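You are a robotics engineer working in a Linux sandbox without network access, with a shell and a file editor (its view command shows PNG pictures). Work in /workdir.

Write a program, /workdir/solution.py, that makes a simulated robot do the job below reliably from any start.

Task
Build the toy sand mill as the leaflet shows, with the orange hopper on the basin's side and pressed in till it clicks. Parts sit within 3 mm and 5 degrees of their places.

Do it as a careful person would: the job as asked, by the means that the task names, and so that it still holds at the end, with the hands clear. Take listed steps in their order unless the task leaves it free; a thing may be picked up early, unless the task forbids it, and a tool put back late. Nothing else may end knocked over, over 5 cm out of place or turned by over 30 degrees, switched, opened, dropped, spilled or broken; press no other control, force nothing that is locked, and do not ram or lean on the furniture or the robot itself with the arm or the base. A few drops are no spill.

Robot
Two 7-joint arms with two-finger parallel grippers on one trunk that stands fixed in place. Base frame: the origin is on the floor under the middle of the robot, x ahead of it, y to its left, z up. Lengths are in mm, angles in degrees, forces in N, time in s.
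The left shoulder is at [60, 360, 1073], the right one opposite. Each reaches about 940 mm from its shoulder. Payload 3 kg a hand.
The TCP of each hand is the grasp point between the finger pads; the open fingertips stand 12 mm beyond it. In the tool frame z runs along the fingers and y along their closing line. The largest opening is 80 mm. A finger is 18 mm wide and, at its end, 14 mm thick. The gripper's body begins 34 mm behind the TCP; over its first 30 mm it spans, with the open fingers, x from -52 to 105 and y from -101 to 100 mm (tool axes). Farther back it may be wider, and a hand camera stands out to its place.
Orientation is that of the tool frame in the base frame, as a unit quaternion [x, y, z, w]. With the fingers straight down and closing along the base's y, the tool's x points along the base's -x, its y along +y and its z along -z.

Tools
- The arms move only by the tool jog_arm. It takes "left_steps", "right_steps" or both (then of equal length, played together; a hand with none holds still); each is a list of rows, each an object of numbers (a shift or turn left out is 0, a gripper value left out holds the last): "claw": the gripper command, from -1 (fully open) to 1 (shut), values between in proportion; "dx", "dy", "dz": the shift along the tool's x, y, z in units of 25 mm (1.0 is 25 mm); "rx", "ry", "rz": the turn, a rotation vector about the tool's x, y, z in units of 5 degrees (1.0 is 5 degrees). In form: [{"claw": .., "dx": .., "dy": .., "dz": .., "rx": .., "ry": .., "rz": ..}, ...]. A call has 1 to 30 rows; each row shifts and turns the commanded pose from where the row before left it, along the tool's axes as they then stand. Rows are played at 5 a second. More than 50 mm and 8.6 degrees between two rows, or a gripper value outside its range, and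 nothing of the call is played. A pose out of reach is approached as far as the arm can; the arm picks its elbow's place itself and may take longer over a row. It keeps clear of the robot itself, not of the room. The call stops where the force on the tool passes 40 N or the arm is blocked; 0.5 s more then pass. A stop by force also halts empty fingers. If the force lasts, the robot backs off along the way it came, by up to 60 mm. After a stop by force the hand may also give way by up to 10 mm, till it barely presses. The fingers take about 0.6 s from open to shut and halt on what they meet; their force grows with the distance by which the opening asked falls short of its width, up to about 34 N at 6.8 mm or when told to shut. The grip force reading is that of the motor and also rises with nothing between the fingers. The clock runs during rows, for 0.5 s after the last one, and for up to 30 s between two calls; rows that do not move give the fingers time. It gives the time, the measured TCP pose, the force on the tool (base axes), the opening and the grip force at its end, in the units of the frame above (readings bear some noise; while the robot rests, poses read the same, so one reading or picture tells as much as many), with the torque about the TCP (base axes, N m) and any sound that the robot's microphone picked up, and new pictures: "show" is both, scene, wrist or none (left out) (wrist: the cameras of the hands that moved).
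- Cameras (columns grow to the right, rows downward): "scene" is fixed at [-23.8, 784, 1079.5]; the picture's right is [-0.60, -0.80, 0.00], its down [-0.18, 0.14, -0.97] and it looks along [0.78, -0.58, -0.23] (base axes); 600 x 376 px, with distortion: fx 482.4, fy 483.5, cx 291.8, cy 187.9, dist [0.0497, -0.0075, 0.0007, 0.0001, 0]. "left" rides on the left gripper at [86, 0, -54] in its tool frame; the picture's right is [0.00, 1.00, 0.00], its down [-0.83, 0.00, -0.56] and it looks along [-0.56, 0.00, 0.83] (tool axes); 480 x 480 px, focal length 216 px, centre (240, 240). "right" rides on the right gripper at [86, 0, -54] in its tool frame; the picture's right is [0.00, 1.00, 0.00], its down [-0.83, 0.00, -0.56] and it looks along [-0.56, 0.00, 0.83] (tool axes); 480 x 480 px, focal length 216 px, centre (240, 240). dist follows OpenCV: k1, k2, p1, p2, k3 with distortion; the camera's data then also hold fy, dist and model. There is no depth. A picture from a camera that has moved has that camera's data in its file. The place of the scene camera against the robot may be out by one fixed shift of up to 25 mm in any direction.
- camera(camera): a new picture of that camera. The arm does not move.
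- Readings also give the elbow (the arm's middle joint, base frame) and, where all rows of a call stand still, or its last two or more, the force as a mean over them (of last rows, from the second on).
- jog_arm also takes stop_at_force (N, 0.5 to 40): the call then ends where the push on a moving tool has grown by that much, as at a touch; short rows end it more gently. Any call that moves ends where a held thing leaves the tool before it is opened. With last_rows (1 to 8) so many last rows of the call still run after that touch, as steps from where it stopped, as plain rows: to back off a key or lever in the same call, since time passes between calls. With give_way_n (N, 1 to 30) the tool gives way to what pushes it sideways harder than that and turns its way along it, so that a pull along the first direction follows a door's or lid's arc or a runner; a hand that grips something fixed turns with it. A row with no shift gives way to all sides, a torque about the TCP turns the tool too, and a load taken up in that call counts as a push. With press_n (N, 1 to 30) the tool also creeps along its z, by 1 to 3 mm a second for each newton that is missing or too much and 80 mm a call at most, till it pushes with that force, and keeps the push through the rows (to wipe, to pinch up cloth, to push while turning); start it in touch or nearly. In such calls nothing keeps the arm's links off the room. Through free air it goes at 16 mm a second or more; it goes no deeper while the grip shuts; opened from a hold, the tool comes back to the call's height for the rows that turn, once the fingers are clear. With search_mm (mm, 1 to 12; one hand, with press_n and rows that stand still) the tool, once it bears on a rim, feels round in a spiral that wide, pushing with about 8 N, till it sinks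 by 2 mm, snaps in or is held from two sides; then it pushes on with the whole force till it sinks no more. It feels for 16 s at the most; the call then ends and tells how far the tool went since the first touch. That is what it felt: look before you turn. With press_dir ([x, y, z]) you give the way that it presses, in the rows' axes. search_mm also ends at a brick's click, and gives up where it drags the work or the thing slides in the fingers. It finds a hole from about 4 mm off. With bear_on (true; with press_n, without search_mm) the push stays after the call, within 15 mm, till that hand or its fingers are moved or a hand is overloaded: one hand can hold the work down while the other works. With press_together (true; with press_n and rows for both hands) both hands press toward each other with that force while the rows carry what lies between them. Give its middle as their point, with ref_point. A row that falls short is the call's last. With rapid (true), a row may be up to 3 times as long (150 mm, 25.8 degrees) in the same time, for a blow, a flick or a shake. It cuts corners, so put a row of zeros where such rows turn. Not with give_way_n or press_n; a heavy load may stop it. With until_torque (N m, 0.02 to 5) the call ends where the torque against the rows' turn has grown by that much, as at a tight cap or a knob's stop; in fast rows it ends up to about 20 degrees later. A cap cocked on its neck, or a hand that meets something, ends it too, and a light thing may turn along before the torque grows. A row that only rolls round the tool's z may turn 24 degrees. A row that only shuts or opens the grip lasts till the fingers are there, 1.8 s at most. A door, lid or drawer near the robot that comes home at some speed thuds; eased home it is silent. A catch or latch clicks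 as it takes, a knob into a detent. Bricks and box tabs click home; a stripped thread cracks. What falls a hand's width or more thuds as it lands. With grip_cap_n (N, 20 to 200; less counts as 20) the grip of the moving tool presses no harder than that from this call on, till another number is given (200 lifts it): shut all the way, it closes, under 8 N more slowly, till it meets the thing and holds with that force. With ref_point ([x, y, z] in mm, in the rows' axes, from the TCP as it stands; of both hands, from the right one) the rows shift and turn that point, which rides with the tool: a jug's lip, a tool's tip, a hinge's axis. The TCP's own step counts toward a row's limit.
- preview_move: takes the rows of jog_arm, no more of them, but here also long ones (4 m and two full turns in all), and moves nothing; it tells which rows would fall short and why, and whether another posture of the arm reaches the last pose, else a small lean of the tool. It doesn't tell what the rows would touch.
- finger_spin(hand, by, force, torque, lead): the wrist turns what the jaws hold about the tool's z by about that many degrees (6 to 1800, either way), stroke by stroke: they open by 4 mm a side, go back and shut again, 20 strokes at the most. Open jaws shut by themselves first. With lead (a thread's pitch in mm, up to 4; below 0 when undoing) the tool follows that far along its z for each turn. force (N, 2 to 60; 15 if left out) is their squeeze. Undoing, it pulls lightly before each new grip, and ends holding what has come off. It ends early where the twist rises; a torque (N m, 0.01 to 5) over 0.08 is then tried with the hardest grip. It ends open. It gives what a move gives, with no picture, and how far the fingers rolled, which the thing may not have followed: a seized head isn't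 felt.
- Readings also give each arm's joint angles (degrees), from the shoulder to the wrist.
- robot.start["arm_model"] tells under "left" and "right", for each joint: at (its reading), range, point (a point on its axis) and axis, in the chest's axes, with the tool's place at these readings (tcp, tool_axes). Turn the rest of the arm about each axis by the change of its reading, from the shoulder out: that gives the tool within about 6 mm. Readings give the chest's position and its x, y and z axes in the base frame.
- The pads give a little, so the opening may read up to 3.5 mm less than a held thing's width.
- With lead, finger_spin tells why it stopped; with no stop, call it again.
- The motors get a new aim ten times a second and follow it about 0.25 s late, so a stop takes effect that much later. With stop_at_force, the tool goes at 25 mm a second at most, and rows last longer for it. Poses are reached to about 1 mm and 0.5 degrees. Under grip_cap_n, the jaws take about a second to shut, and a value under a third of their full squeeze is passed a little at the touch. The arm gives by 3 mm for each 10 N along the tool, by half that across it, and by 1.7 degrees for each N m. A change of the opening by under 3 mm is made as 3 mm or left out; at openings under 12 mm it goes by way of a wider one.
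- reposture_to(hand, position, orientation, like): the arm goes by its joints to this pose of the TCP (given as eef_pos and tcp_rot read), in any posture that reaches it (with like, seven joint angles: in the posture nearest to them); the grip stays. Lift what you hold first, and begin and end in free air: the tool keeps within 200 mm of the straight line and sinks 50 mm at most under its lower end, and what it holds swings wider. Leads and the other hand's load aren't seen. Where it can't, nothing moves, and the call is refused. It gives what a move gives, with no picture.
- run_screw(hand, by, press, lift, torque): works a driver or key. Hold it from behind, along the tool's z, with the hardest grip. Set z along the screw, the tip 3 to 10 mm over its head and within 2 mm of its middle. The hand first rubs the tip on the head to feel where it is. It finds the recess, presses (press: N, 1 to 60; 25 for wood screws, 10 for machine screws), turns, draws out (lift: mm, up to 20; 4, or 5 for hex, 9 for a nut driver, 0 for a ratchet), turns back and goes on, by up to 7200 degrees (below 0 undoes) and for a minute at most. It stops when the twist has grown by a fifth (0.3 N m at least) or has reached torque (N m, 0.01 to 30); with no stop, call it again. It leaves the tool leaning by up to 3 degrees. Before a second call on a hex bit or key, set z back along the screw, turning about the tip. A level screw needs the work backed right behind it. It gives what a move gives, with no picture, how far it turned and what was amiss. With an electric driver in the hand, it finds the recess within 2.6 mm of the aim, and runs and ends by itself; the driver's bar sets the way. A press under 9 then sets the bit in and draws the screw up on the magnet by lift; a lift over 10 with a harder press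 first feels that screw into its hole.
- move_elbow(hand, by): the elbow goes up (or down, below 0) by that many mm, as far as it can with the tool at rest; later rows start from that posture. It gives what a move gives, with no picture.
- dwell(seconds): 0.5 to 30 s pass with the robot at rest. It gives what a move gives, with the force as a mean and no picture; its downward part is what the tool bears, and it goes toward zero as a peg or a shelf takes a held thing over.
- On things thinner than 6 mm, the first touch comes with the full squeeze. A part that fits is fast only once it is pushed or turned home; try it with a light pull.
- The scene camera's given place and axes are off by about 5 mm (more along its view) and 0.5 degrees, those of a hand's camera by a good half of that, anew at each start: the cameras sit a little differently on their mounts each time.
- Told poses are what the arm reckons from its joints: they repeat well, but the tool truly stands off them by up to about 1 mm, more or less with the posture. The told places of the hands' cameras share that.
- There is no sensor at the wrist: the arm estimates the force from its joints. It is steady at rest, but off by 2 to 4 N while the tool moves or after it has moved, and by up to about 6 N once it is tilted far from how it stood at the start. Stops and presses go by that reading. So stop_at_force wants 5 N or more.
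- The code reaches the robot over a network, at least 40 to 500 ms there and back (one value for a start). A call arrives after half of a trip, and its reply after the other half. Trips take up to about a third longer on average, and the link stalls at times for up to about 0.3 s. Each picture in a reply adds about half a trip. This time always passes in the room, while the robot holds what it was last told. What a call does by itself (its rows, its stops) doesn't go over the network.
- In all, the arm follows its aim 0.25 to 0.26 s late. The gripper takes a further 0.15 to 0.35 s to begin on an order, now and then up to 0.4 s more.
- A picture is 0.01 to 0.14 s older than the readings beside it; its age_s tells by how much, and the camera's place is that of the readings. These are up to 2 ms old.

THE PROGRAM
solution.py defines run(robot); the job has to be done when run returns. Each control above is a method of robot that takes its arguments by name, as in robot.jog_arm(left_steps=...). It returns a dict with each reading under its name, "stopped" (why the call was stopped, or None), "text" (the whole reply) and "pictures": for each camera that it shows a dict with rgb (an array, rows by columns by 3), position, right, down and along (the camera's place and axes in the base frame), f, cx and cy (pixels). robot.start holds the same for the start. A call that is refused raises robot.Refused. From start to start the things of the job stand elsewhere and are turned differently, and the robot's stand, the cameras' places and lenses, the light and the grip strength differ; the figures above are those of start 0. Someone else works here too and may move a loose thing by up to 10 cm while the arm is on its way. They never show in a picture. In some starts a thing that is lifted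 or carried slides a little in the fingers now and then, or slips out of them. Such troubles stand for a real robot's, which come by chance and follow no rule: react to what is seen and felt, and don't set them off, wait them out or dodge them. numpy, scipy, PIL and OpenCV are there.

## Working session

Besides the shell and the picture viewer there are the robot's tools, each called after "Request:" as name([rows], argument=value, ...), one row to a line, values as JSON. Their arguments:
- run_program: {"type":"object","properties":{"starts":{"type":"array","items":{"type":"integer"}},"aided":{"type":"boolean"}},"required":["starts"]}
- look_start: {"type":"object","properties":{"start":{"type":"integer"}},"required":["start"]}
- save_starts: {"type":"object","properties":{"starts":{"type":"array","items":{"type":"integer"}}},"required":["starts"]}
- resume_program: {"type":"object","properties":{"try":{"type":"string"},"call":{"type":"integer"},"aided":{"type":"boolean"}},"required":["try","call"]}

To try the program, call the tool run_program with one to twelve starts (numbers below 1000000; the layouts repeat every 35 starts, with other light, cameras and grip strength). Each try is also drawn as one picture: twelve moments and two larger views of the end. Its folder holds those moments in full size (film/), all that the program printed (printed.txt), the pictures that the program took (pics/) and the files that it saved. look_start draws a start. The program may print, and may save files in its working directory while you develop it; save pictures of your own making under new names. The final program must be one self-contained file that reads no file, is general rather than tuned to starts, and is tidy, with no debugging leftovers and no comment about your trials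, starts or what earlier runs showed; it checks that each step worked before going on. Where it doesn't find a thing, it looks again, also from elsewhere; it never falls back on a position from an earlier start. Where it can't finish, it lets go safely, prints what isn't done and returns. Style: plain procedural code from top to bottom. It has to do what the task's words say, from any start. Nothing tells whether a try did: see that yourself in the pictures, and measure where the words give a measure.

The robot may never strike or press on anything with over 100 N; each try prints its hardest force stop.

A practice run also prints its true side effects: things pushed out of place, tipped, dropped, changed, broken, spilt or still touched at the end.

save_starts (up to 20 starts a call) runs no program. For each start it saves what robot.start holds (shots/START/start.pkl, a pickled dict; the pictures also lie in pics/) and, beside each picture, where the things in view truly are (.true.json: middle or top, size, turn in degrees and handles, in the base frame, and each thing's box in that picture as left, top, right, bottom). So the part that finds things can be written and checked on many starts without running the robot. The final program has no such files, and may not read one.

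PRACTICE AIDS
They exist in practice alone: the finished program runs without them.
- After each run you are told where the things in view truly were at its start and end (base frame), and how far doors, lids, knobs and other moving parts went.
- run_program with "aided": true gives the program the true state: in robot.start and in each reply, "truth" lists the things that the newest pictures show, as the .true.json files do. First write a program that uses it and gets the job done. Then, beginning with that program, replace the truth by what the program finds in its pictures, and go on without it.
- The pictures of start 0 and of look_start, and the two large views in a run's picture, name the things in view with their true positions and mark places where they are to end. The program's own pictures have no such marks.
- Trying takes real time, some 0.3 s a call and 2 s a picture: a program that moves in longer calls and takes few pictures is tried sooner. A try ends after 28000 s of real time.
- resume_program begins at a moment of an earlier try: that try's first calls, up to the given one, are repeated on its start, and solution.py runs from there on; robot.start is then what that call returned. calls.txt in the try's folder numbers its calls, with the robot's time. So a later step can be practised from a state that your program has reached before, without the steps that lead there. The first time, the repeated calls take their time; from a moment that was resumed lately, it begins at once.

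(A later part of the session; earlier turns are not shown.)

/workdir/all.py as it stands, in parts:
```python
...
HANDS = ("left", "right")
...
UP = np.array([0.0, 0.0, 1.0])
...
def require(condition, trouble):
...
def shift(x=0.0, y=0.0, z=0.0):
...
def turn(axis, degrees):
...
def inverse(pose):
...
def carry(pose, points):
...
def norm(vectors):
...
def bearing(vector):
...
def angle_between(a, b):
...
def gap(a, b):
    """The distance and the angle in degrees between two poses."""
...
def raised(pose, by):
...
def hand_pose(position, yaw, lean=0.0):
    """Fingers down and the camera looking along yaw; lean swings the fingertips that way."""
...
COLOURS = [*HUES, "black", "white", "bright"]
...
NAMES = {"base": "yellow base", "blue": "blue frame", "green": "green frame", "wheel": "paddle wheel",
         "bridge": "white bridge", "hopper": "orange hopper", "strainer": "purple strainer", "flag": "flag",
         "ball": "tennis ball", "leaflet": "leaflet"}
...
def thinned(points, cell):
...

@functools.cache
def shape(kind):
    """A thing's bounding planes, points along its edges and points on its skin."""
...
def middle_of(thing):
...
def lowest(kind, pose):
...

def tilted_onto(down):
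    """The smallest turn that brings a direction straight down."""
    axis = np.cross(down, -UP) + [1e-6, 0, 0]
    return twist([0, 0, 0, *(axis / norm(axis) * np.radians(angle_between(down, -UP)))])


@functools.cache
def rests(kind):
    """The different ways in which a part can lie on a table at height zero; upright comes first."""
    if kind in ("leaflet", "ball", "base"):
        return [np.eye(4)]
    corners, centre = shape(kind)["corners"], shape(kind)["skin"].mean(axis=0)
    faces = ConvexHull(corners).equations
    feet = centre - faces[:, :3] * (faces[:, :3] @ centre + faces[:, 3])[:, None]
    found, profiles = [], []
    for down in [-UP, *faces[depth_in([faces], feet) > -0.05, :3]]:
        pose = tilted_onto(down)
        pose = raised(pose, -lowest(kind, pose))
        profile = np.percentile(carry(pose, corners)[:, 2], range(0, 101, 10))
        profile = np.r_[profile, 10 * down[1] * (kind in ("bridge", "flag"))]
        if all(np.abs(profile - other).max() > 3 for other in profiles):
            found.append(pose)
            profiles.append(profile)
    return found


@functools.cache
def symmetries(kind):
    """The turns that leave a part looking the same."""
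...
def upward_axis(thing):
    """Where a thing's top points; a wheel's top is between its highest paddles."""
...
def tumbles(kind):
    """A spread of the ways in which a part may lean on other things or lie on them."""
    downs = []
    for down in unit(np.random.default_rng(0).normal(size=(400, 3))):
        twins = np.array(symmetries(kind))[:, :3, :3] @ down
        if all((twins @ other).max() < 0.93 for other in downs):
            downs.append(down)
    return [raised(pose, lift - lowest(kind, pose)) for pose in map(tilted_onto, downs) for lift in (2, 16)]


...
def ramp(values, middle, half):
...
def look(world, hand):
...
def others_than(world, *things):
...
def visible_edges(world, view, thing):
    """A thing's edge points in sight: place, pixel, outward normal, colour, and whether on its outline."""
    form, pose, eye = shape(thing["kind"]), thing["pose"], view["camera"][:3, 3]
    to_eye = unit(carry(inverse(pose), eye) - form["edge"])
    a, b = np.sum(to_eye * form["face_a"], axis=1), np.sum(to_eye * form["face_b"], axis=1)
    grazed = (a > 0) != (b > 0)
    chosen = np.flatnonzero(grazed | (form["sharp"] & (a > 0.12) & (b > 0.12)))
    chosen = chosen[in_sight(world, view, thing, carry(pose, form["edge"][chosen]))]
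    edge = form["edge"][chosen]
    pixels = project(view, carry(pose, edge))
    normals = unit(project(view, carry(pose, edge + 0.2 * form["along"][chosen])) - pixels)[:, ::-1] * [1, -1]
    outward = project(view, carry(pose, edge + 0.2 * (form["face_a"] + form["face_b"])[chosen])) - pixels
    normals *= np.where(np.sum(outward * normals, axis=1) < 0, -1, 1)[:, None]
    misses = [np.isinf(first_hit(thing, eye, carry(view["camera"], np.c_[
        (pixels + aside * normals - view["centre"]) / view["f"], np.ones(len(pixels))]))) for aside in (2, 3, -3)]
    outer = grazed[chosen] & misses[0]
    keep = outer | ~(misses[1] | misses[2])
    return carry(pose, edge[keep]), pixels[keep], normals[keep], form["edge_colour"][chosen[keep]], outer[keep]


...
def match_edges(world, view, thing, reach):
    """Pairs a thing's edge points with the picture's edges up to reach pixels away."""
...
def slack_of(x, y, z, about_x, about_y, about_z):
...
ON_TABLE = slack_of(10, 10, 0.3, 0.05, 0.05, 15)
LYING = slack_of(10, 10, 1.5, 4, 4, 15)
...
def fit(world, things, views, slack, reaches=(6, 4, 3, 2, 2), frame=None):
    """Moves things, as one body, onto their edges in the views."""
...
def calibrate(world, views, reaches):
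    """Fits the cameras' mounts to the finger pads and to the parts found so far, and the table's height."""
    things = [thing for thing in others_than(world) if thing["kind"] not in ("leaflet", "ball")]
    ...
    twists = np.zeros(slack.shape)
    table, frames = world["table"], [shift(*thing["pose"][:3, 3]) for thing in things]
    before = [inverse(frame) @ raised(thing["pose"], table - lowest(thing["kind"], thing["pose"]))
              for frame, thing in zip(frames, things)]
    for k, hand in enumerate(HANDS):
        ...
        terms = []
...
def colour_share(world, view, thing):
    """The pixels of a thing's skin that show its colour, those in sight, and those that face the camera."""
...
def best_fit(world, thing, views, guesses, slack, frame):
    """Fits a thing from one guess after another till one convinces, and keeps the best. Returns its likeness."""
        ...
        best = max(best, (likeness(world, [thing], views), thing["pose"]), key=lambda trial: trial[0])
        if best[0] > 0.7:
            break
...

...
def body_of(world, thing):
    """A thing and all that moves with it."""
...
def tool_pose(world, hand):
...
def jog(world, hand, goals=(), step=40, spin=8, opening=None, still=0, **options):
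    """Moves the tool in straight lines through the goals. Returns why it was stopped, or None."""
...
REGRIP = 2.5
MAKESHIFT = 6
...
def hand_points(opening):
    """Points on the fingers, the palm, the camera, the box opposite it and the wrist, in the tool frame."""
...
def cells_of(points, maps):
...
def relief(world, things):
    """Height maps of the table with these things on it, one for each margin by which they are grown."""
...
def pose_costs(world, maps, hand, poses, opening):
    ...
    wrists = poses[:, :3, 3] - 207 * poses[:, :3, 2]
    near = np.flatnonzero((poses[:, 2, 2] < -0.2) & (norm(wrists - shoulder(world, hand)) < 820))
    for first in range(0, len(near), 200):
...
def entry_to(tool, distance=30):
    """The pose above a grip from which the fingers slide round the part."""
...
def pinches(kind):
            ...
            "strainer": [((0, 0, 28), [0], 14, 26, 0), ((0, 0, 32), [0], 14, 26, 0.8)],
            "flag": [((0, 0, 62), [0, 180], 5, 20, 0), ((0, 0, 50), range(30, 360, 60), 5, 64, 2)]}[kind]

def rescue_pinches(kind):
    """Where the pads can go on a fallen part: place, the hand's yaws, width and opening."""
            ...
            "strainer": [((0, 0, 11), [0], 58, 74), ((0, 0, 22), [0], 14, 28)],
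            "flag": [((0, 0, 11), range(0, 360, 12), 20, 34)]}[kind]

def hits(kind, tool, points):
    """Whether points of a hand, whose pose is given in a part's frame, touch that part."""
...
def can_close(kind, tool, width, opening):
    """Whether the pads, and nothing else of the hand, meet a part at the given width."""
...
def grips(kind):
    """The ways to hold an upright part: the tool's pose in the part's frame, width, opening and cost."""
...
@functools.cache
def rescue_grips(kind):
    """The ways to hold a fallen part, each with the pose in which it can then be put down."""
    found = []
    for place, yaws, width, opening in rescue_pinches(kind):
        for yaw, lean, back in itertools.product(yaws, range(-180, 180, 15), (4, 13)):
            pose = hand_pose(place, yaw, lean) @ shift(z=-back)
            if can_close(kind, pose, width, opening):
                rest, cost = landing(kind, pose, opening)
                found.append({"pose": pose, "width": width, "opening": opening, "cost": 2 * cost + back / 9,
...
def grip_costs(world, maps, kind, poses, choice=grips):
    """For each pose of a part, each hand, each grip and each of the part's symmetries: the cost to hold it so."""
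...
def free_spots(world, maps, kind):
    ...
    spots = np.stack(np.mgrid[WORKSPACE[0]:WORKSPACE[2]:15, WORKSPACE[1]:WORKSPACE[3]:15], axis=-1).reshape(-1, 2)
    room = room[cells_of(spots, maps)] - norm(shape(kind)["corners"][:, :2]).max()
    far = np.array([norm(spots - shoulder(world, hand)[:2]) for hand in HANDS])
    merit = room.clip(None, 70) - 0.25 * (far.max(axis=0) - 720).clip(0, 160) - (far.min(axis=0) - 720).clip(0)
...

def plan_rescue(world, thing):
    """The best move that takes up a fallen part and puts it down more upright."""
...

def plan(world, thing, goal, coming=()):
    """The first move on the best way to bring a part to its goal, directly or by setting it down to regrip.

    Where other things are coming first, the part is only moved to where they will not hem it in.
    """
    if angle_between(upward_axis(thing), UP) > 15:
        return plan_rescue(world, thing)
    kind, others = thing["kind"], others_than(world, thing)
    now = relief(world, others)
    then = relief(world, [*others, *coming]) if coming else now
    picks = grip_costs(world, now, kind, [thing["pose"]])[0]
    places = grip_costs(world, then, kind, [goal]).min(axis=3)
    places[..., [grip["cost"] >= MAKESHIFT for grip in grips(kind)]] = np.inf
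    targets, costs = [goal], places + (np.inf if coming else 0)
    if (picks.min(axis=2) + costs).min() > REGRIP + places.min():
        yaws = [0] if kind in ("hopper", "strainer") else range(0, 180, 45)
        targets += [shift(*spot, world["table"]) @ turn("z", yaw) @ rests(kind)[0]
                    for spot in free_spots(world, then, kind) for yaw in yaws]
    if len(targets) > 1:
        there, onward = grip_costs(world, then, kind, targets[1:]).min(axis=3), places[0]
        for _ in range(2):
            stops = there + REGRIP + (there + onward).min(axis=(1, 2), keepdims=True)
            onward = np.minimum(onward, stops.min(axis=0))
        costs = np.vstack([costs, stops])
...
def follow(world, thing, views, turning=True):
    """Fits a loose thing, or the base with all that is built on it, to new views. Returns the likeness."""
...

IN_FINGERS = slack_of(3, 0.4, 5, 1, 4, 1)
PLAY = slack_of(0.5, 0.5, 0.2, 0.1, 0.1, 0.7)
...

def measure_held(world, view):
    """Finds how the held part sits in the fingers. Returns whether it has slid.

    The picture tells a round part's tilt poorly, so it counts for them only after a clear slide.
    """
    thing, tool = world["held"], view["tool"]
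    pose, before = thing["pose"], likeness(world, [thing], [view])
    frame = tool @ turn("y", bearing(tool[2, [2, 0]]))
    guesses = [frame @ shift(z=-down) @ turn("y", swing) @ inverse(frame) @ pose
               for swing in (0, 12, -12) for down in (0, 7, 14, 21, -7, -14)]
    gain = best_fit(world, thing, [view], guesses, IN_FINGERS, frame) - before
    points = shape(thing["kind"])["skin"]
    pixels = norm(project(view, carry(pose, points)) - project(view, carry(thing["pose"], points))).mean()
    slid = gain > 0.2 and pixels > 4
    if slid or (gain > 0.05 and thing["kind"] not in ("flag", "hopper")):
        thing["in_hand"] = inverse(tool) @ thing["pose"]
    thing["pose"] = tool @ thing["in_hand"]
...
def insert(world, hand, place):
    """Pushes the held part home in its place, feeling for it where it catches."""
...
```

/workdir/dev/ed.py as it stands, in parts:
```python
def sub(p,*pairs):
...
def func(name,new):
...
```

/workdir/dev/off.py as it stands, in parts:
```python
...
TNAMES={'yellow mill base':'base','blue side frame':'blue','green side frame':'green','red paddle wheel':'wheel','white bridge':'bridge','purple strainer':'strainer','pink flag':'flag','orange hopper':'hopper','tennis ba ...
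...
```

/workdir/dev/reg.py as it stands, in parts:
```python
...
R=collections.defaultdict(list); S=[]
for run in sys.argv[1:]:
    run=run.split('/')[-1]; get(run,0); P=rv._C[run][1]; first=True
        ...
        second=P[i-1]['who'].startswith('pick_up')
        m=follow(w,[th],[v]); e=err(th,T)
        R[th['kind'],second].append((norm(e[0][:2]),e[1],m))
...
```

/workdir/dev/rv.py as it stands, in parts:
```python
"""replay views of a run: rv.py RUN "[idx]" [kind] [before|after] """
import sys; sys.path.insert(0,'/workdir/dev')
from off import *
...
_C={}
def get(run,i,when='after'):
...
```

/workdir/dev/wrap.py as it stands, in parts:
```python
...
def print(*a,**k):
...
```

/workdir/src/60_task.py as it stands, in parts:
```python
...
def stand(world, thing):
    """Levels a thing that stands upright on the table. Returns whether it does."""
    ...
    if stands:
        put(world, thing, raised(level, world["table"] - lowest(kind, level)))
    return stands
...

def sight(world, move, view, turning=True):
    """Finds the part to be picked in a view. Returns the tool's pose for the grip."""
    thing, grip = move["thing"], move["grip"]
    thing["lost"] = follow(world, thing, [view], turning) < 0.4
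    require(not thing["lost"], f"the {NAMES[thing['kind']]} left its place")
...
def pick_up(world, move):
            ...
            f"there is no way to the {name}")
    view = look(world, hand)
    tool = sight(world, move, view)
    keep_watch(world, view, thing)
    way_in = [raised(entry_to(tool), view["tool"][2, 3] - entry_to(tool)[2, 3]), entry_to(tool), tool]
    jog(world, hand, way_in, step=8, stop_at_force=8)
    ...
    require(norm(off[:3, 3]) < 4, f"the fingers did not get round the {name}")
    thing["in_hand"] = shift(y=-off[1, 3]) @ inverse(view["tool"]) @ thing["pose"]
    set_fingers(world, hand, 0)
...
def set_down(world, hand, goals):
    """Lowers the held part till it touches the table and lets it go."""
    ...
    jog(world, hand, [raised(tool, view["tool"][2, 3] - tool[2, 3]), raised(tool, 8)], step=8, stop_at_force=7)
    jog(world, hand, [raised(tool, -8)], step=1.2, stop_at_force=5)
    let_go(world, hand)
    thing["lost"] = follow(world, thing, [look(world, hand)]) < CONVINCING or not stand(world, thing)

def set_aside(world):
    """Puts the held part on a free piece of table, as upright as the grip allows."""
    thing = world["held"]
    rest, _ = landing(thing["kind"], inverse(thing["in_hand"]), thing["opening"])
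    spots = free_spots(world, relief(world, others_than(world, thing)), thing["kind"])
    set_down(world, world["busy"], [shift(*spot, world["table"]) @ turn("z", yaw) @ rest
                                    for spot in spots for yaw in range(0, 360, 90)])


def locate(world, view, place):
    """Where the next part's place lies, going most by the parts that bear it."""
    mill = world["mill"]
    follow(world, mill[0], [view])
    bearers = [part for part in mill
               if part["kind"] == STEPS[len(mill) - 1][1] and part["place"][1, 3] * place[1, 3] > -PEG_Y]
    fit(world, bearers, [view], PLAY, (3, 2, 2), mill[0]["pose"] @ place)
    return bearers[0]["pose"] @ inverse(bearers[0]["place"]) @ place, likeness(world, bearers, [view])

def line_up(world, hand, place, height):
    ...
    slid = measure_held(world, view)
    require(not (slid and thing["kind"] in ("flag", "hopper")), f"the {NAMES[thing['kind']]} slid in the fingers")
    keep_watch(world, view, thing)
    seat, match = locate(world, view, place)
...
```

View /workdir/pics/m.png

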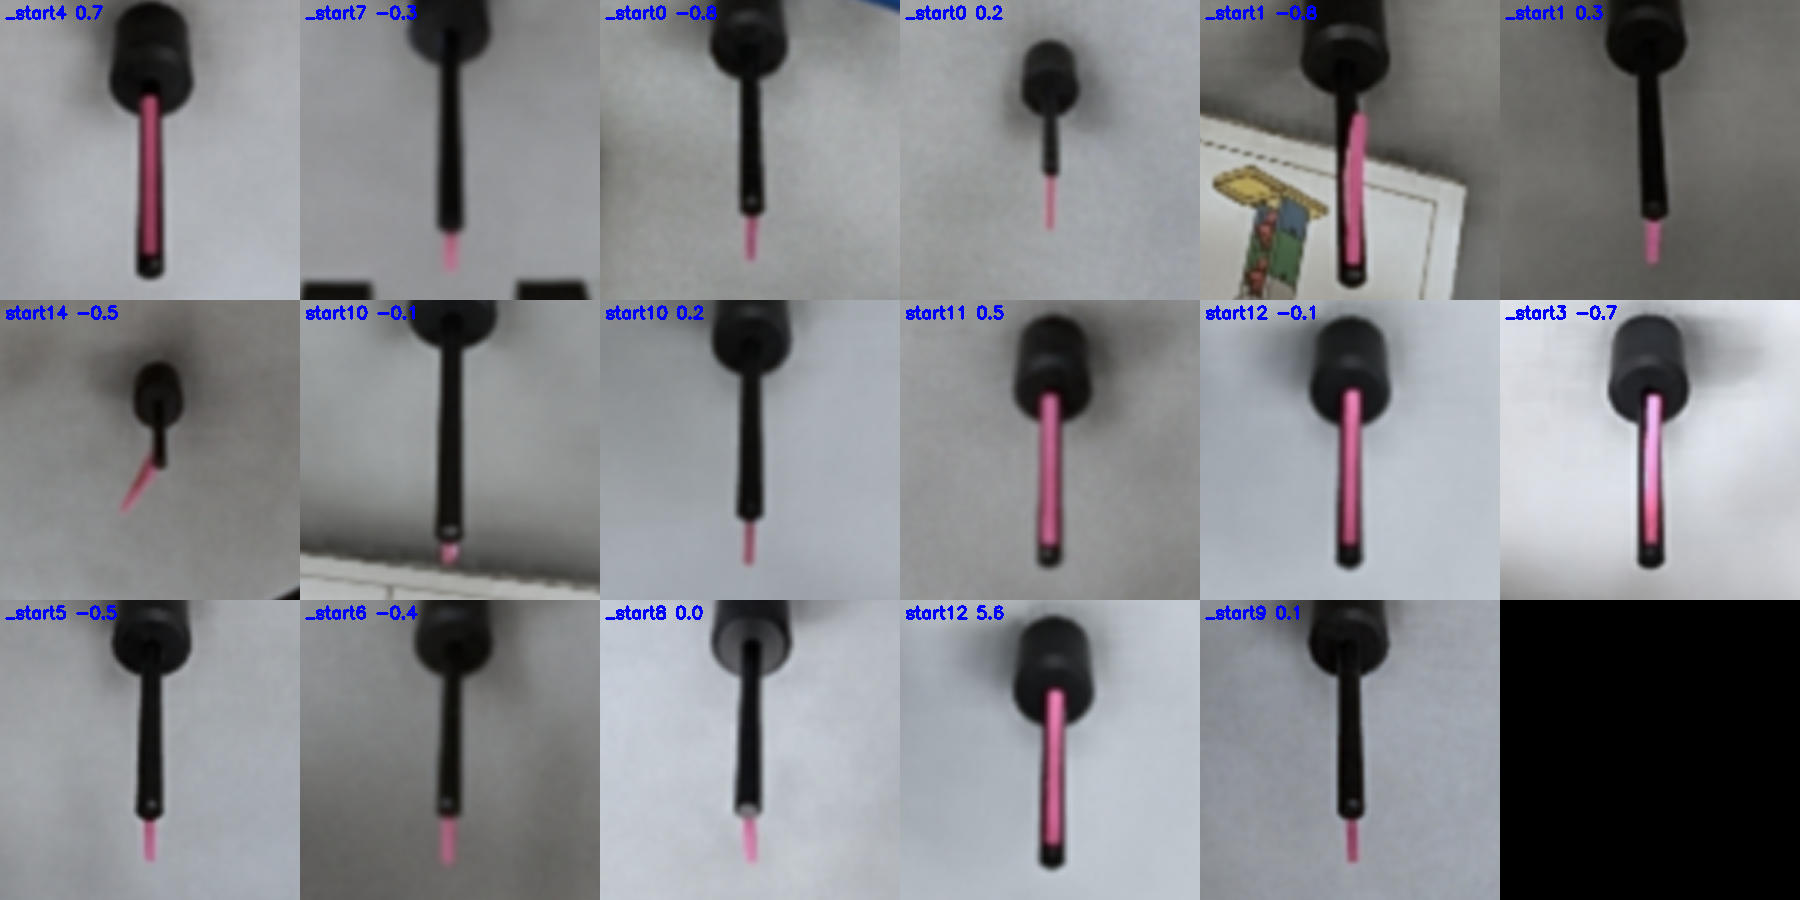

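```bash
cd /workdir && export OMP_NUM_THREADS=1 OPENBLAS_NUM_THREADS=1 && python3 - <<'EOF'
import sys; sys.path.insert(0,'/workdir/dev')
from ed import *
sub('20','''    outer = grazed[chosen] & misses[0]
''','''    colours = form["edge_colour"][chosen]
    outer = grazed[chosen] & (misses[0] | (colours == COLOURS.index("pink")))
''','normals[keep], form["edge_colour"][chosen[keep]], outer[keep]','normals[keep], colours[keep], outer[keep]')
EOF
python3 /tmp/f.py | awk '{printf "%s/%s ", $4,$5}'; echo
cat > dev/reg3.py <<'EOF'
"""measure_held with and without simulated slides"""
import sys; sys.path.insert(0,'/workdir/dev')
from rv import *
import rv,collections,off
if os.path.exists(sys.argv[1]) if (os:=__import__('os')) else 0: exec(open(sys.argv[1]).read(),off.__dict__)
R=collections.defaultdict(list); rng=np.random.default_rng(0); bad=[]
for run in sys.argv[2:]:
    run=run.split('/')[-1]; get(run,0); P=rv._C[run][1]
    for i,d in enumerate(P):
        if not d['before']['held']: continue
        first=not P[i-1]['before']['held']
        if not (first or not P[i-2]['before']['held']): continue
        w,v,d=get(run,i,'before'); th=w['held']
        if first: ih=th['in_hand']
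        th['pose']=v['tool']@ih; tr=[t for t in d['truth'] if TNAMES.get(t['name'])==th['kind']]
        tr=min(tr,key=lambda t:norm(t['centre']-middle_of(th))); e0=norm(tr['centre']-middle_of(th))
        frame=v['tool']@turn('y',bearing(v['tool'][2,[2,0]]))
        for s in ([0,rng.uniform(4,18)] if e0<2.5 else [0]):
            th['pose']=frame@shift(z=s)@turn('y',rng.uniform(-5,5)*(s>0))@inverse(frame)@v['tool']@ih; th['in_hand']=inverse(v['tool'])@th['pose']
            slid=off.measure_held(w,v); e=tr['centre']-middle_of(th); tilt=gap(th['in_hand'],ih)[1]
            if e0>=2.5: print('real',run,i,th['kind'],round(e0,1),e.round(1),slid,'tilt',round(angle_between(th['pose'][:3,2],UP)),tr['tilt']); continue
            R[th['kind'],round(th['width']/4)*4,s>0].append((norm(e[:2]),abs(e[2]),tilt,slid))
            if norm(e)>4 and not (slid and s): bad.append(f"{run[2:].replace('start','')}:{i} {th['kind']} {s:.0f}>{norm(e):.0f}")
for k in sorted(R):
    a=np.array(R[k],float); print(k,len(a),'xy/z/tilt mean',a.mean(0)[:3].round(1),'max',a.max(0)[:3].round(1),'slid',int(a[:,3].sum()))
print(bad)
EOF
cat > /tmp/p1.py <<'EOF'
def likeness(world, things, views):
    coloured, pixels, _ = sum(colour_share(world, view, thing) for view in views for thing in things)
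    found, expected = np.zeros((2, 2)), np.eye(2)
    for view, thing in itertools.product(views, things):
        match = match_edges(world, view, thing, 3)
        counts = match["normals"].T * np.where(match["outer"], 1, 0.7 if thing["kind"] == "bridge" else 0.2)
        found += counts * match["weights"] * (1 - ramp(np.abs(match["offsets"]), 1.3, 0.6)) @ match["normals"]
        expected += counts @ match["normals"]
    return np.trace(np.linalg.solve(expected, found)) / 2 * min(1.0, coloured / (0.7 * pixels + 1))
EOF
R="runs/010* runs/011* runs/013*"; (python3 dev/reg3.py none $R > /tmp/a.txt 2>&1 & python3 dev/reg3.py /tmp/p1.py $R > /tmp/b.txt 2>&1; wait); cat /tmp/a.txt /tmp/b.txt
```

```text
0.7/0.52 -0.3/0.92 -0.8/0.94 0.2/0.86 -0.8/0.85 0.3/0.95 -0.5/0.84 -0.1/0.95 0.2/0.94 0.6/0.58 -0.0/0.58 -3.4/0.64 -0.5/0.95 -0.4/0.93 0.0/0.89 0.4/0.55 0.1/0.96 
real 010_start1 100 flag 4.0 [-3.6 -0.2  1.8] False tilt 0 3
real 010_start1 101 flag 4.4 [-3.3  0.1  2.9] False tilt 3 0
real 010_start2 47 wheel 3.6 [ 0.3  0.5 -0.8] True tilt 4 4
real 010_start2 48 wheel 2.8 [ 0.1 -0.8 -0. ] True tilt 0 0
real 011_start10 121 flag 8.8 [-1.1 -1.8  1.5] True tilt 2 3
real 011_start10 122 flag 8.5 [-4.4 -1.6  1.5] True tilt 14 0
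real 011_start12 10 blue 19.4 [-0.7 -1.  -1.2] True tilt 4 4
real 011_start12 11 blue 19.0 [-0.4 -0.3 -0.9] True tilt 0 0
real 011_start12 92 flag 13.1 [ 0.7 -1.9 -2.6] True tilt 3 4
real 011_start12 93 flag 13.0 [ 1.4 -4.2 -2.5] True tilt 7 4
real 011_start3 28 wheel 3.0 [-0.4  0.4 -0.9] True tilt 3 3
real 011_start3 29 wheel 2.8 [-0.8 -0.3 -0.8] True tilt 0 0
real 011_start3 88 flag 3.2 [ 1.5 -1.8 -2.2] False tilt 0 0
real 011_start3 89 flag 2.9 [ 1.2 -1.8 -1.9] False tilt 1 0
real 011_start3 109 flag 2.6 [ 1.   1.3 -2.1] False tilt 0 0
('blue', 8, False) 1 xy/z/tilt mean [0.1 0.5 0.9] max [0.1 0.5 0.9] slid 0
('blue', 8, True) 1 xy/z/tilt mean [0.1 0.5 0.9] max [0.1 0.5 0.9] slid 1
('blue', 16, False) 12 xy/z/tilt mean [1.1 0.9 0.5] max [3.  2.1 3.6] slid 0
('blue', 16, True) 12 xy/z/tilt mean [1.3 2.9 3.4] max [3.  5.8 6.7] slid 7
('blue', 52, False) 43 xy/z/tilt mean [0.7 0.6 0.1] max [1.5 1.6 1.3] slid 0
('blue', 52, True) 43 xy/z/tilt mean [0.8 0.5 0.9] max [ 5.2  1.5 11.2] slid 43
('bridge', 40, False) 1 xy/z/tilt mean [0.1 0.1 0. ] max [0.1 0.1 0. ] slid 0
('bridge', 40, True) 1 xy/z/tilt mean [0.2 0.  0.5] max [0.2 0.  0.5] slid 1
('bridge', 72, False) 12 xy/z/tilt mean [0.6 0.5 0.2] max [1.4 1.2 0.6] slid 0
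('bridge', 72, True) 12 xy/z/tilt mean [0.7 2.2 2.1] max [ 2.3 20.4 19.4] slid 12
('bridge', 76, False) 16 xy/z/tilt mean [0.7 0.4 0.1] max [1.6 1.  0.4] slid 0
('bridge', 76, True) 16 xy/z/tilt mean [0.8 0.4 0.4] max [1.6 1.  0.5] slid 16
('flag', 4, False) 58 xy/z/tilt mean [1.1 1.2 0.1] max [ 4.6 19.8  4.1] slid 2
('flag', 4, True) 58 xy/z/tilt mean [1.6 3.2 2.6] max [ 3.2 19.6  8.1] slid 44
('green', 16, False) 6 xy/z/tilt mean [ 1.4 10.1  1.2] max [ 2.2 15.2  1.4] slid 4
('green', 16, True) 6 xy/z/tilt mean [ 1.4 11.6  1.7] max [ 2.3 16.7  2.6] slid 3
('green', 52, False) 59 xy/z/tilt mean [0.6 0.5 0.1] max [1.2 1.4 0.7] slid 0
('green', 52, True) 59 xy/z/tilt mean [0.5 0.5 0.4] max [1.3 1.5 0.8] slid 57
('hopper', 56, False) 29 xy/z/tilt mean [0.7 0.9 0. ] max [1.6 1.9 0. ] slid 0
('hopper', 56, True) 29 xy/z/tilt mean [1.  1.4 1.4] max [3.8 5.9 4.1] slid 28
('hopper', 60, False) 2 xy/z/tilt mean [0.5 0.3 0. ] max [0.7 0.6 0. ] slid 0
('hopper', 60, True) 2 xy/z/tilt mean [0.4 0.7 0.8] max [0.5 1.  0.8] slid 2
('strainer', 12, False) 26 xy/z/tilt mean [0.6 0.5 0.5] max [1.6 1.2 2.3] slid 0
('strainer', 12, True) 26 xy/z/tilt mean [0.7 0.5 1.5] max [1.6 1.2 6.7] slid 26
('wheel', 32, False) 8 xy/z/tilt mean [0.5 0.6 0. ] max [0.8 1.4 0.2] slid 0
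('wheel', 32, True) 8 xy/z/tilt mean [0.7 0.8 1.5] max [0.9 1.7 4.8] slid 8
('wheel', 40, False) 43 xy/z/tilt mean [0.6 0.4 0.1] max [1.5 1.4 0.8] slid 0
('wheel', 40, True) 43 xy/z/tilt mean [0.6 0.5 0.8] max [1.6 1.5 5.3] slid 43
['0_0:16 flag 12>12', '0_0:83 flag 7>7', '0_1:26 blue 6>6', '0_1:38 flag 5>5', '0_1:87 flag 13>13', '0_14:60 hopper 5>6', '0_14:87 flag 14>14', '0_14:96 flag 7>8', '0_14:114 flag 5>6', '0_14:134 flag 5>6', '1_10:71 flag 5>5', '1_10:89 flag 5>6', '1_3:73 flag 0>20', '1_3:74 flag 0>20', '1_3:74 flag 9>9', '1_5:97 flag 4>6', '1_8:75 flag 4>5', '1_9:35 green 0>15', '1_9:35 green 15>16', '1_9:36 green 0>15', '3_9:32 green 0>14', '3_9:32 green 12>12', '3_9:33 green 0>15', '3_9:64 green 4>5', '3_9:102 flag 5>5']
real 010_start1 100 flag 4.0 [-3.6 -0.2  1.8] False tilt 0 3
real 010_start1 101 flag 4.4 [-3.3  0.1  2.9] False tilt 3 0
real 010_start2 47 wheel 3.6 [ 0.3  0.5 -0.8] True tilt 4 4
real 010_start2 48 wheel 2.8 [ 0.1 -0.8 -0. ] True tilt 0 0
real 011_start10 121 flag 8.8 [-1.1 -1.8  1.5] True tilt 2 3
real 011_start10 122 flag 8.5 [-4.4 -1.6  1.5] True tilt 14 0
real 011_start12 10 blue 19.4 [-0.7 -1.  -1.2] True tilt 4 4
real 011_start12 11 blue 19.0 [-0.4 -0.3 -0.9] True tilt 0 0
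real 011_start12 92 flag 13.1 [ 0.7 -1.9 -2.6] True tilt 3 4
real 011_start12 93 flag 13.0 [ 1.4 -4.2 -2.5] True tilt 7 4
real 011_start3 28 wheel 3.0 [-0.4  0.4 -0.9] True tilt 3 3
real 011_start3 29 wheel 2.8 [-0.8 -0.3 -0.8] True tilt 0 0
real 011_start3 88 flag 3.2 [ 1.5 -1.8 -2.2] False tilt 0 0
real 011_start3 89 flag 2.9 [ 1.2 -1.8 -1.9] False tilt 1 0
real 011_start3 109 flag 2.6 [ 1.   1.3 -2.1] False tilt 0 0
('blue', 8, False) 1 xy/z/tilt mean [0.1 0.5 0.9] max [0.1 0.5 0.9] slid 0
('blue', 8, True) 1 xy/z/tilt mean [0.1 0.5 0.9] max [0.1 0.5 0.9] slid 1
('blue', 16, False) 12 xy/z/tilt mean [1.2 0.9 0.6] max [3.  2.1 3.6] slid 0
('blue', 16, True) 12 xy/z/tilt mean [1.3 2.  2. ] max [3.  5.8 4.9] slid 11
('blue', 52, False) 43 xy/z/tilt mean [0.7 0.6 0.1] max [1.5 1.6 1.3] slid 0
('blue', 52, True) 43 xy/z/tilt mean [0.8 0.5 0.9] max [ 5.2  1.5 11.2] slid 43
('bridge', 40, False) 1 xy/z/tilt mean [0.1 0.1 0. ] max [0.1 0.1 0. ] slid 0
('bridge', 40, True) 1 xy/z/tilt mean [0.2 0.  0.5] max [0.2 0.  0.5] slid 1
('bridge', 72, False) 12 xy/z/tilt mean [0.6 0.5 0.2] max [1.4 1.2 0.6] slid 0
('bridge', 72, True) 12 xy/z/tilt mean [0.7 2.2 2.1] max [ 2.3 20.4 19.4] slid 12
('bridge', 76, False) 16 xy/z/tilt mean [0.7 0.4 0.1] max [1.6 1.  0.4] slid 0
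('bridge', 76, True) 16 xy/z/tilt mean [0.8 0.4 0.4] max [1.6 1.  0.5] slid 16
('flag', 4, False) 58 xy/z/tilt mean [1.  0.5 0. ] max [2.1 1.7 0. ] slid 0
('flag', 4, True) 58 xy/z/tilt mean [1.7 2.2 3.9] max [ 4.6 27.5 15.6] slid 54
('green', 16, False) 6 xy/z/tilt mean [1.3 2.1 4.1] max [ 2.5  4.6 10.2] slid 2
('green', 16, True) 6 xy/z/tilt mean [1.5 3.9 3.3] max [ 2.6  5.4 10.2] slid 5
('green', 52, False) 59 xy/z/tilt mean [0.6 0.5 0.1] max [1.2 1.4 0.7] slid 0
('green', 52, True) 59 xy/z/tilt mean [0.5 0.5 0.4] max [1.3 1.5 0.8] slid 59
('hopper', 56, False) 29 xy/z/tilt mean [0.7 0.9 0. ] max [1.6 1.9 0. ] slid 0
('hopper', 56, True) 29 xy/z/tilt mean [1.1 1.4 1.5] max [3.8 5.9 4.1] slid 28
('hopper', 60, False) 2 xy/z/tilt mean [0.5 0.3 0. ] max [0.7 0.6 0. ] slid 0
('hopper', 60, True) 2 xy/z/tilt mean [0.4 0.7 0.8] max [0.5 1.  0.8] slid 2
('strainer', 12, False) 26 xy/z/tilt mean [0.6 0.5 0.5] max [1.6 1.2 2.3] slid 0
('strainer', 12, True) 26 xy/z/tilt mean [0.7 0.5 1.5] max [1.6 1.2 6.7] slid 26
('wheel', 32, False) 8 xy/z/tilt mean [0.5 0.6 0.1] max [0.8 1.4 0.2] slid 0
('wheel', 32, True) 8 xy/z/tilt mean [0.7 0.8 1.5] max [0.9 1.7 4.8] slid 8
('wheel', 40, False) 43 xy/z/tilt mean [0.6 0.4 0.1] max [1.5 1.4 0.8] slid 0
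('wheel', 40, True) 43 xy/z/tilt mean [0.6 0.5 0.8] max [1.6 1.5 5.3] slid 43
['0_1:38 flag 5>5', '0_14:60 hopper 5>6', '0_14:96 flag 7>8', '0_14:114 flag 5>6', '0_14:134 flag 5>6', '3_9:32 green 0>5', '3_9:64 green 4>5']
```

```bash
cd /workdir && export OMP_NUM_THREADS=1 OPENBLAS_NUM_THREADS=1 && python3 - <<'EOF'
import sys; sys.path.insert(0,'/workdir/dev')
from ed import *
sub('/workdir/dev/reg.py',"m=follow(w,[th],[v])","m=off.follow(w,th,[v])","for run in sys.argv[1:]:","import off,os\nif os.path.exists(sys.argv[1]): exec(open(sys.argv[1]).read(),off.__dict__)\nfor run in sys.argv[2:]:")
func('measure_held','''
def measure_held(world, view):
    """Finds how the held part sits in the fingers. Returns whether it has slid."""
    thing, tool = world["held"], view["tool"]
    frame, gripped = tool @ turn("y", bearing(tool[2, [2, 0]])), thing["pose"]
    as_gripped = likeness(world, [thing], [view])
    fit(world, [thing], [view], FIRM, (7, 5, 4, 3, 2), frame)
    settled, as_settled = thing["pose"], likeness(world, [thing], [view])
    guesses = [frame @ shift(z=-down) @ turn("y", swing) @ inverse(frame) @ gripped
               for swing in (0, 12, -12) for down in (0, 7, 14, 21, -7, -14)]
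    slid = best_fit(world, thing, [view], guesses, SLIDING, frame) > max(as_gripped, as_settled) + 0.2
    if slid or (as_settled > as_gripped + 0.05 and thing["kind"] not in ("flag", "hopper")):
        thing["in_hand"] = inverse(tool) @ (thing["pose"] if slid else settled)
    thing["pose"] = tool @ thing["in_hand"]
    return slid
''')
sub('60','IN_FINGERS = slack_of(3, 0.4, 5, 1, 4, 1)','FIRM = slack_of(0.3, 0.3, 0.2, 0.3, 0.2, 0.7)\nSLIDING = slack_of(3, 0.4, 5, 1, 4, 1)')
EOF
R="runs/010* runs/011* runs/013*"; ( (python3 dev/reg.py none $R;  python3 dev/reg.py /tmp/p1.py $R) > /tmp/a.txt 2>&1 & python3 dev/reg3.py /tmp/p1.py $R > /tmp/b.txt 2>&1; wait); cat /tmp/a.txt; grep -v "flag.*tilt [0-9]" /tmp/b.txt | sed 's/xy.z.tilt mean//'
```

```text
('blue', False) 29 pos 0.83 2.0 ang 0.36 1.4 like 0.95 [0.84 0.89 0.89]
('blue', True) 31 pos 0.81 1.7 ang 0.34 1.1 like 0.83 [0.46 0.54 0.69]
('bridge', False) 16 pos 0.82 1.5 ang 0.24 0.5 like 0.96 [0.91 0.92 0.93]
('bridge', True) 16 pos 0.78 1.6 ang 0.24 0.5 like 0.87 [0.78 0.81 0.82]
('flag', False) 15 pos 0.77 1.6 ang 0.57 3.4 like 0.83 [0.55 0.58 0.58]
('flag', True) 15 pos 0.65 1.3 ang 4.68 12.2 like 0.82 [0.72 0.76 0.77]
('green', False) 35 pos 0.58 1.8 ang 0.31 0.7 like 0.94 [0.73 0.83 0.84]
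('green', True) 35 pos 0.6 1.7 ang 0.38 2.0 like 0.81 [0.61 0.67 0.67]
('hopper', False) 18 pos 0.67 1.9 ang 0.01 0.0 like 0.85 [0.64 0.73 0.75]
('hopper', True) 18 pos 0.68 2.2 ang 0.01 0.0 like 0.84 [0.58 0.68 0.75]
('strainer', False) 15 pos 0.82 1.9 ang 0.0 0.0 like 0.9 [0.69 0.8  0.83]
('strainer', True) 14 pos 0.77 1.9 ang 0.01 0.0 like 0.75 [0.51 0.57 0.65]
('wheel', False) 30 pos 0.68 2.1 ang 0.57 9.3 like 0.89 [0.33 0.83 0.86]
('wheel', True) 29 pos 0.63 1.5 ang 0.26 0.5 like 0.89 [0.72 0.81 0.82]
['start10 blue 3mm 0deg']
('blue', False) 29 pos 0.83 2.0 ang 0.36 1.4 like 0.94 [0.81 0.89 0.89]
('blue', True) 31 pos 0.81 1.7 ang 0.34 1.1 like 0.83 [0.46 0.53 0.68]
('bridge', False) 16 pos 0.82 1.5 ang 0.24 0.5 like 0.96 [0.91 0.91 0.94]
('bridge', True) 16 pos 0.78 1.6 ang 0.24 0.5 like 0.87 [0.79 0.82 0.83]
('flag', False) 15 pos 0.77 1.6 ang 0.57 3.4 like 0.84 [0.67 0.68 0.69]
('flag', True) 15 pos 0.65 1.3 ang 4.68 12.2 like 0.75 [0.61 0.67 0.69]
('green', False) 35 pos 0.58 1.8 ang 0.31 0.7 like 0.93 [0.66 0.82 0.83]
('green', True) 35 pos 0.6 1.7 ang 0.38 2.0 like 0.79 [0.56 0.61 0.63]
('hopper', False) 18 pos 0.67 1.9 ang 0.01 0.0 like 0.86 [0.64 0.73 0.76]
('hopper', True) 18 pos 0.68 2.2 ang 0.01 0.0 like 0.85 [0.6  0.7  0.73]
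('strainer', False) 15 pos 0.82 1.9 ang 0.0 0.0 like 0.91 [0.7  0.81 0.84]
('strainer', True) 14 pos 0.77 1.9 ang 0.01 0.0 like 0.77 [0.54 0.58 0.67]
('wheel', False) 30 pos 0.68 2.1 ang 0.57 9.3 like 0.89 [0.33 0.83 0.86]
('wheel', True) 29 pos 0.63 1.5 ang 0.26 0.5 like 0.89 [0.72 0.81 0.82]
['start10 blue 3mm 0deg']
real 010_start2 47 wheel 3.6 [ 0.3  0.5 -0.8] True tilt 4 4
real 010_start2 48 wheel 2.8 [ 0.1 -0.8 -0. ] True tilt 0 0
real 011_start12 10 blue 19.4 [-0.7 -1.  -1.2] True tilt 4 4
real 011_start12 11 blue 19.0 [-0.4 -0.3 -0.9] True tilt 0 0
real 011_start3 28 wheel 3.0 [-0.1 -0.2 -1.7] False tilt 2 3
real 011_start3 29 wheel 2.8 [-0.8 -0.3 -0.8] True tilt 0 0
('blue', 8, False) 1  [0.1 0.5 0.7] max [0.1 0.5 0.7] slid 0
('blue', 8, True) 1  [0.1 0.5 0.9] max [0.1 0.5 0.9] slid 1
('blue', 16, False) 12  [0.9 0.7 0.1] max [1.6 1.4 0.4] slid 0
('blue', 16, True) 12  [1.3 2.1 2.2] max [3.  5.8 4.9] slid 11
('blue', 52, False) 43  [0.7 0.6 0. ] max [1.4 1.6 0.3] slid 0
('blue', 52, True) 43  [0.8 0.6 0.9] max [ 5.2  4.1 11.2] slid 42
('bridge', 40, False) 1  [0.1 0.1 0. ] max [0.1 0.1 0. ] slid 0
('bridge', 40, True) 1  [0.2 0.  0.5] max [0.2 0.  0.5] slid 1
('bridge', 72, False) 12  [0.6 0.5 0.2] max [1.3 1.4 0.6] slid 0
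('bridge', 72, True) 12  [0.6 1.4 0.8] max [ 1.4 11.1  4.7] slid 11
('bridge', 76, False) 16  [0.7 0.4 0.1] max [1.6 0.9 0.3] slid 0
('bridge', 76, True) 16  [0.8 0.4 0.4] max [1.6 1.  0.5] slid 16
('flag', 4, False) 58  [1.  0.5 0. ] max [2.1 1.7 0. ] slid 0
('flag', 4, True) 58  [1.7 2.2 4. ] max [ 4.6 27.5 15.6] slid 55
('green', 16, False) 6  [1.  0.7 0.5] max [1.3 1.1 0.7] slid 0
('green', 16, True) 6  [1.6 3.9 3.2] max [ 2.6  5.4 10.2] slid 5
('green', 52, False) 59  [0.6 0.5 0.1] max [1.4 1.4 0.6] slid 0
('green', 52, True) 59  [0.5 0.5 0.4] max [1.3 1.5 0.8] slid 59
('hopper', 56, False) 29  [0.7 0.9 0. ] max [1.6 1.9 0. ] slid 0
('hopper', 56, True) 29  [1.1 1.4 1.5] max [3.8 5.9 4.1] slid 28
('hopper', 60, False) 2  [0.5 0.3 0. ] max [0.7 0.6 0. ] slid 0
('hopper', 60, True) 2  [0.4 0.7 0.8] max [0.5 1.  0.8] slid 2
('strainer', 12, False) 26  [0.7 0.4 0. ] max [1.7 1.2 0.2] slid 0
('strainer', 12, True) 26  [0.7 0.5 1.5] max [1.6 1.2 6.7] slid 26
('wheel', 32, False) 8  [0.5 0.6 0. ] max [0.7 1.4 0.2] slid 0
('wheel', 32, True) 8  [0.7 0.8 1.5] max [0.9 1.7 4.8] slid 8
('wheel', 40, False) 43  [0.5 0.4 0. ] max [1.5 1.4 0.4] slid 0
('wheel', 40, True) 43  [0.6 0.5 0.8] max [1.6 1.5 5.3] slid 43
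['0_0:11 blue 4>5', '0_14:60 hopper 5>6', '0_14:96 flag 7>8', '0_14:114 flag 5>6', '0_14:134 flag 5>6', '1_5:21 blue 4>4', '1_6:47 bridge 10>11', '3_9:64 green 4>5']
```

```bash
cd /workdir && export OMP_NUM_THREADS=1 OPENBLAS_NUM_THREADS=1 && cp -r src /tmp/src_013 && cat > /tmp/e3.py <<'EOF'
import sys; sys.path.insert(0,'/workdir/dev')
from ed import *
func('likeness','''
def likeness(world, things, views):
    """How well the views bear things out, from 0 to 1, by their colours and by their edges in all directions."""
    coloured, pixels, _ = sum(colour_share(world, view, thing) for view in views for thing in things)
    found, expected = np.zeros((2, 2)), np.eye(2)
    for view, thing in itertools.product(views, things):
        match = match_edges(world, view, thing, 3)
        counts = match["normals"].T * np.where(match["outer"], 1, 0.7 if thing["kind"] == "bridge" else 0.2)
        found += counts * match["weights"] * (1 - ramp(np.abs(match["offsets"]), 1.3, 0.6)) @ match["normals"]
        expected += counts @ match["normals"]
    return np.trace(np.linalg.solve(expected, found)) / 2 * min(1.0, coloured / (0.7 * pixels + 1))
''')
sub('20','        if best[0] > 0.7:','        if best[0] > 0.8:')
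func('rests','''
def rests(kind):
    """The different ways in which a part can lie steadily on a table at height zero; upright comes first."""
    if kind in ("leaflet", "ball", "base"):
        return [np.eye(4)]
    corners, centre = shape(kind)["corners"], shape(kind)["skin"].mean(axis=0)
    faces = ConvexHull(corners).equations
    found, profiles = [], []
    for down in [-UP, *faces[thinned(faces, 0.001), :3]]:
        pose = grounded(kind, tilted_onto(down))
        rocked = [grounded(kind, turn("y", 7) @ turn("z", yaw) @ pose) for yaw in range(0, 360, 45)]
        steady = not found or all(carry(other, centre)[2] > carry(pose, centre)[2] - 0.05 for other in rocked)
        profile = np.percentile(carry(pose, corners)[:, 2], range(0, 101, 10))
        profile = np.r_[profile, 10 * down[1] * (kind in ("bridge", "flag"))]
        if steady and all(np.abs(profile - other).max() > 3 for other in profiles):
            found.append(pose)
            profiles.append(profile)
    return found
''')
sub('10','def tilted_onto(down):','''def grounded(kind, pose, height=0.0):
    return raised(pose, height - lowest(kind, pose))


def tilted_onto(down):''','[raised(pose, lift - lowest(kind, pose)) for pose in map(tilted_onto, downs) for lift in (2, 16)]','[grounded(kind, tilted_onto(down), height) for down in downs for height in (2, 16)]')
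sub('20','''raised(thing["pose"], table - lowest(thing["kind"], thing["pose"]))
              for frame''','''grounded(thing["kind"], thing["pose"], table)
              for frame''')
sub('60','raised(level, world["table"] - lowest(kind, level))','grounded(kind, level, world["table"])')
sub('50','''@functools.cache
def bulk(kind):''','''def is_sound(tools, opening, table):
    """Which tool poses point downward enough and keep the hand off the table."""
    corners = hand_points(opening)[ConvexHull(hand_points(opening)).vertices]
    heights = (tools[:, 2, :3] @ corners.T).min(axis=1) + tools[:, 2, 3]
    return (tools[:, 2, 2] < -0.2) & (np.abs(tools[:, 2, 1]) < 0.6) & (heights > table + 1)


@functools.cache
def bulk(kind):''','''    near = np.flatnonzero((poses[:, 2, 2] < -0.2) & (norm''','''    near = np.flatnonzero(is_sound(poses, opening, world["table"]) & (norm''',
'''"flag": [((0, 0, 62), [0, 180], 5, 20, 0), ((0, 0, 50), range(30, 360, 60), 5, 64, 2)]}[kind]''','''"flag": [((0, 0, 62), [0], 5, 20, 0), ((0, 0, 62), [180], 5, 20, 0.7),
                     ((0, 0, 50), range(30, 360, 60), 5, 64, 2)]}[kind]''',
'range(0, 360, 12), 20, 34)','range(0, 360, 20), 20, 34)')
func('landing','''
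def landings(kind):
    """The ways to put a part on a table at height zero, each with a toll; some right themselves from a slant."""
    slants = {"flag": [15], "strainer": [20, 40, 60], "bridge": [15]}.get(kind, [])
    sides = {"flag": range(0, 360, 60), "bridge": range(0, 360, 90)}.get(kind, [0])
    slanted = [(grounded(kind, turn("y", slant) @ turn("z", side)), slant / 15) for slant in slants for side in sides]
    return [(rests(kind)[0], 0), *slanted, *((rest, np.inf) for rest in rests(kind)[1:])]
''')
func('rescue_grips','''
def rescue_grips(kind):
    """The ways to hold a fallen part."""
    found = [{"pose": hand_pose(place, yaw, lean) @ shift(z=-back), "width": width, "opening": opening,
              "cost": back / 9} for place, yaws, width, opening in rescue_pinches(kind)
             for yaw, lean, back in itertools.product(yaws, range(-180, 180, 15), (4, 13))]
    return [grip for grip in found if can_close(kind, grip["pose"], grip["width"], grip["opening"])]
''')
func('plan_rescue','''
def first_move(thing, choice, picks, targets, places, tolls, direct=True):
    """The first move of the cheapest chain from target to target. A chain ends at a target for its toll."""
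    for _ in range(2):
        onward = (places + tolls[:, None, None]).min(axis=0)
        tolls = np.minimum(tolls, REGRIP + (places + onward).min(axis=(1, 2)))
    tolls[0] += 0 if direct else np.inf
    total = (places + tolls[:, None, None])[..., None] + picks
    target, h, g, twin = np.unravel_index(total.argmin(), total.shape)
    return {"cost": total.min(), "thing": thing, "hand": HANDS[h], "grip": choice(thing["kind"])[g],
            "from": thing["pose"] @ symmetries(thing["kind"])[twin], "to": targets[target],
            "final": choice is grips and target == 0}


def plan_rescue(world, thing):
    """The first move on the best way to stand a fallen part up."""
    kind, maps = thing["kind"], relief(world, others_than(world, thing))
    picks = grip_costs(world, maps, kind, [thing["pose"]], rescue_grips)[0]
    for g, twin in np.argwhere(np.isfinite(picks).any(axis=0)):
        grip, pose = rescue_grips(kind)[g], thing["pose"] @ symmetries(kind)[twin]
        if any(hits(kind, inverse(pose) @ entry_to(pose @ grip["pose"], height), hand_points(grip["opening"]))
               for height in range(4, 60, 4)):
            picks[:, g, twin] = np.inf
    spots = free_spots(world, maps, kind)[:5]
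    if not spots or np.isinf(picks).all():
        return {"cost": np.inf}
    targets, tolls = zip(*((shift(*spot, world["table"]) @ turn("z", yaw) @ rest, toll)
                           for spot in spots for yaw in range(0, 360, 45) for rest, toll in landings(kind)))
    places = grip_costs(world, maps, kind, targets, rescue_grips).min(axis=3)
    return first_move(thing, rescue_grips, picks, targets, places, np.array(tolls))
''')
func('plan','''
def plan(world, thing, goal, coming=()):
    """The first move on the best way to bring a part to its goal, directly or by setting it down to regrip.

    Where other things are coming first, the part is only moved to where they will not hem it in.
    """
    if angle_between(upward_axis(thing), UP) > 15:
        return plan_rescue(world, thing)
    kind, others = thing["kind"], others_than(world, thing)
    now = relief(world, others)
    then = relief(world, [*others, *coming]) if coming else now
    picks = grip_costs(world, now, kind, [thing["pose"]])[0]
    places = grip_costs(world, then, kind, [goal]).min(axis=3)
    places[..., [grip["cost"] >= MAKESHIFT for grip in grips(kind)]] = np.inf
    stops = []
    if coming or (picks.min(axis=2) + places).min() > REGRIP + places.min():
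        yaws = [0] if kind in ("hopper", "strainer") else range(0, 180, 45)
        stops = [shift(*spot, world["table"]) @ turn("z", yaw) @ rests(kind)[0]
                 for spot in free_spots(world, then, kind) for yaw in yaws]
    if stops:
        places = np.vstack([places, grip_costs(world, then, kind, stops).min(axis=3)])
    return first_move(thing, grips, picks, [goal, *stops], places, np.array([0] + [np.inf] * len(stops)), not coming)
''')
func('follow','''
def follow(world, thing, views):
    """Fits a loose thing, or the base with all that is built on it, to new views. Returns the likeness."""
    fit(world, body_of(world, thing), views, ON_TABLE if stand(world, thing) else LYING, (9, 6, 4, 3, 2, 2))
    return likeness(world, body_of(world, thing), views)
''')
sub('60','def sight(world, move, view, turning=True):','def sight(world, move, view):','follow(world, thing, [view], turning) < 0.4','follow(world, thing, [view]) < 0.4',
'''    view = look(world, hand)
    # From this close the flag's pole hides its pennant.
    off = inverse(view["tool"]) @ sight(world, move, view, turning=thing["kind"] != "flag")
''','''    # From this close the flag's pole hides its pennant, and the hand's shadow its foot.
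    if thing["kind"] != "flag":
        tool = sight(world, move, look(world, hand))
    off = inverse(tool_pose(world, hand)) @ tool
''','''shift(y=-off[1, 3]) @ inverse(view["tool"]) @ thing["pose"]''','''shift(y=-off[1, 3]) @ inverse(tool_pose(world, hand)) @ thing["pose"]''',
'''    jog(world, hand, [raised(tool, -8)], step=1.2, stop_at_force=5)
''','''    require(gap(tool, tool_pose(world, hand))[0] < 25, f"something lies under the {NAMES[thing['kind']]}")
    jog(world, hand, [raised(tool, -8)], step=1.2, stop_at_force=5)
''',
'''    require(not (slid and thing["kind"] in ("flag", "hopper")), f"the {NAMES[thing['kind']]} slid in the fingers")
''','''    measurable = thing["width"] > 20 and thing["kind"] != "hopper"
    require(measurable or not slid, f"the {NAMES[thing['kind']]} slid in the fingers")
''',
'''    follow(world, mill[0], [view])
    bearers''','''    match = follow(world, mill[0], [view])
    bearers''','''    return bearers[0]["pose"] @ inverse(bearers[0]["place"]) @ place, likeness(world, bearers, [view])''','''    seat = bearers[0]["pose"] @ inverse(bearers[0]["place"]) @ place
    return seat, max(match, likeness(world, bearers, [view]))''')
func('set_aside','''
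def set_aside(world):
    """Puts the held part on a free piece of table, as upright as the grip allows."""
    thing, hand = world["held"], world["busy"]
    tools = np.array(symmetries(thing["kind"])) @ inverse(thing["in_hand"])
    rest, _ = max(landings(thing["kind"]), key=lambda way: is_sound(way[0] @ tools, thing["opening"], 0).any())
    spots = free_spots(world, relief(world, others_than(world, thing)), thing["kind"])
    set_down(world, hand, [shift(*spot, world["table"]) @ turn("z", yaw) @ rest for spot in spots
                           if norm(spot - tool_pose(world, hand)[:2, 3]) > 40 * (world["setbacks"] - 1)
                           for yaw in range(0, 360, 90)])
''')
sub('50','''    room = room[cells_of(spots, maps)] - norm(shape(kind)["corners"][:, :2]).max()
''','''    unsure = [norm(spots - middle_of(thing)[:2]) - 100 - min(shape(thing["kind"])["radius"], 100)
              for thing in world["things"] if thing["lost"]]
    room = np.min([room[cells_of(spots, maps)], *unsure], axis=0) - norm(shape(kind)["corners"][:, :2]).max()
''')
EOF
python3 /tmp/e3.py; grep -n '"lost"\] = ' src/60_task.py
```

```text
42:        neighbour["lost"] = True
46:        neighbour["lost"] = False
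204:    thing["lost"] = follow(world, thing, [view]) < 0.4
231:        thing["lost"] = True
286:    thing["lost"] = follow(world, thing, [look(world, hand)]) < CONVINCING or not stand(world, thing)
385:    thing["lost"] = match < 0.45
```

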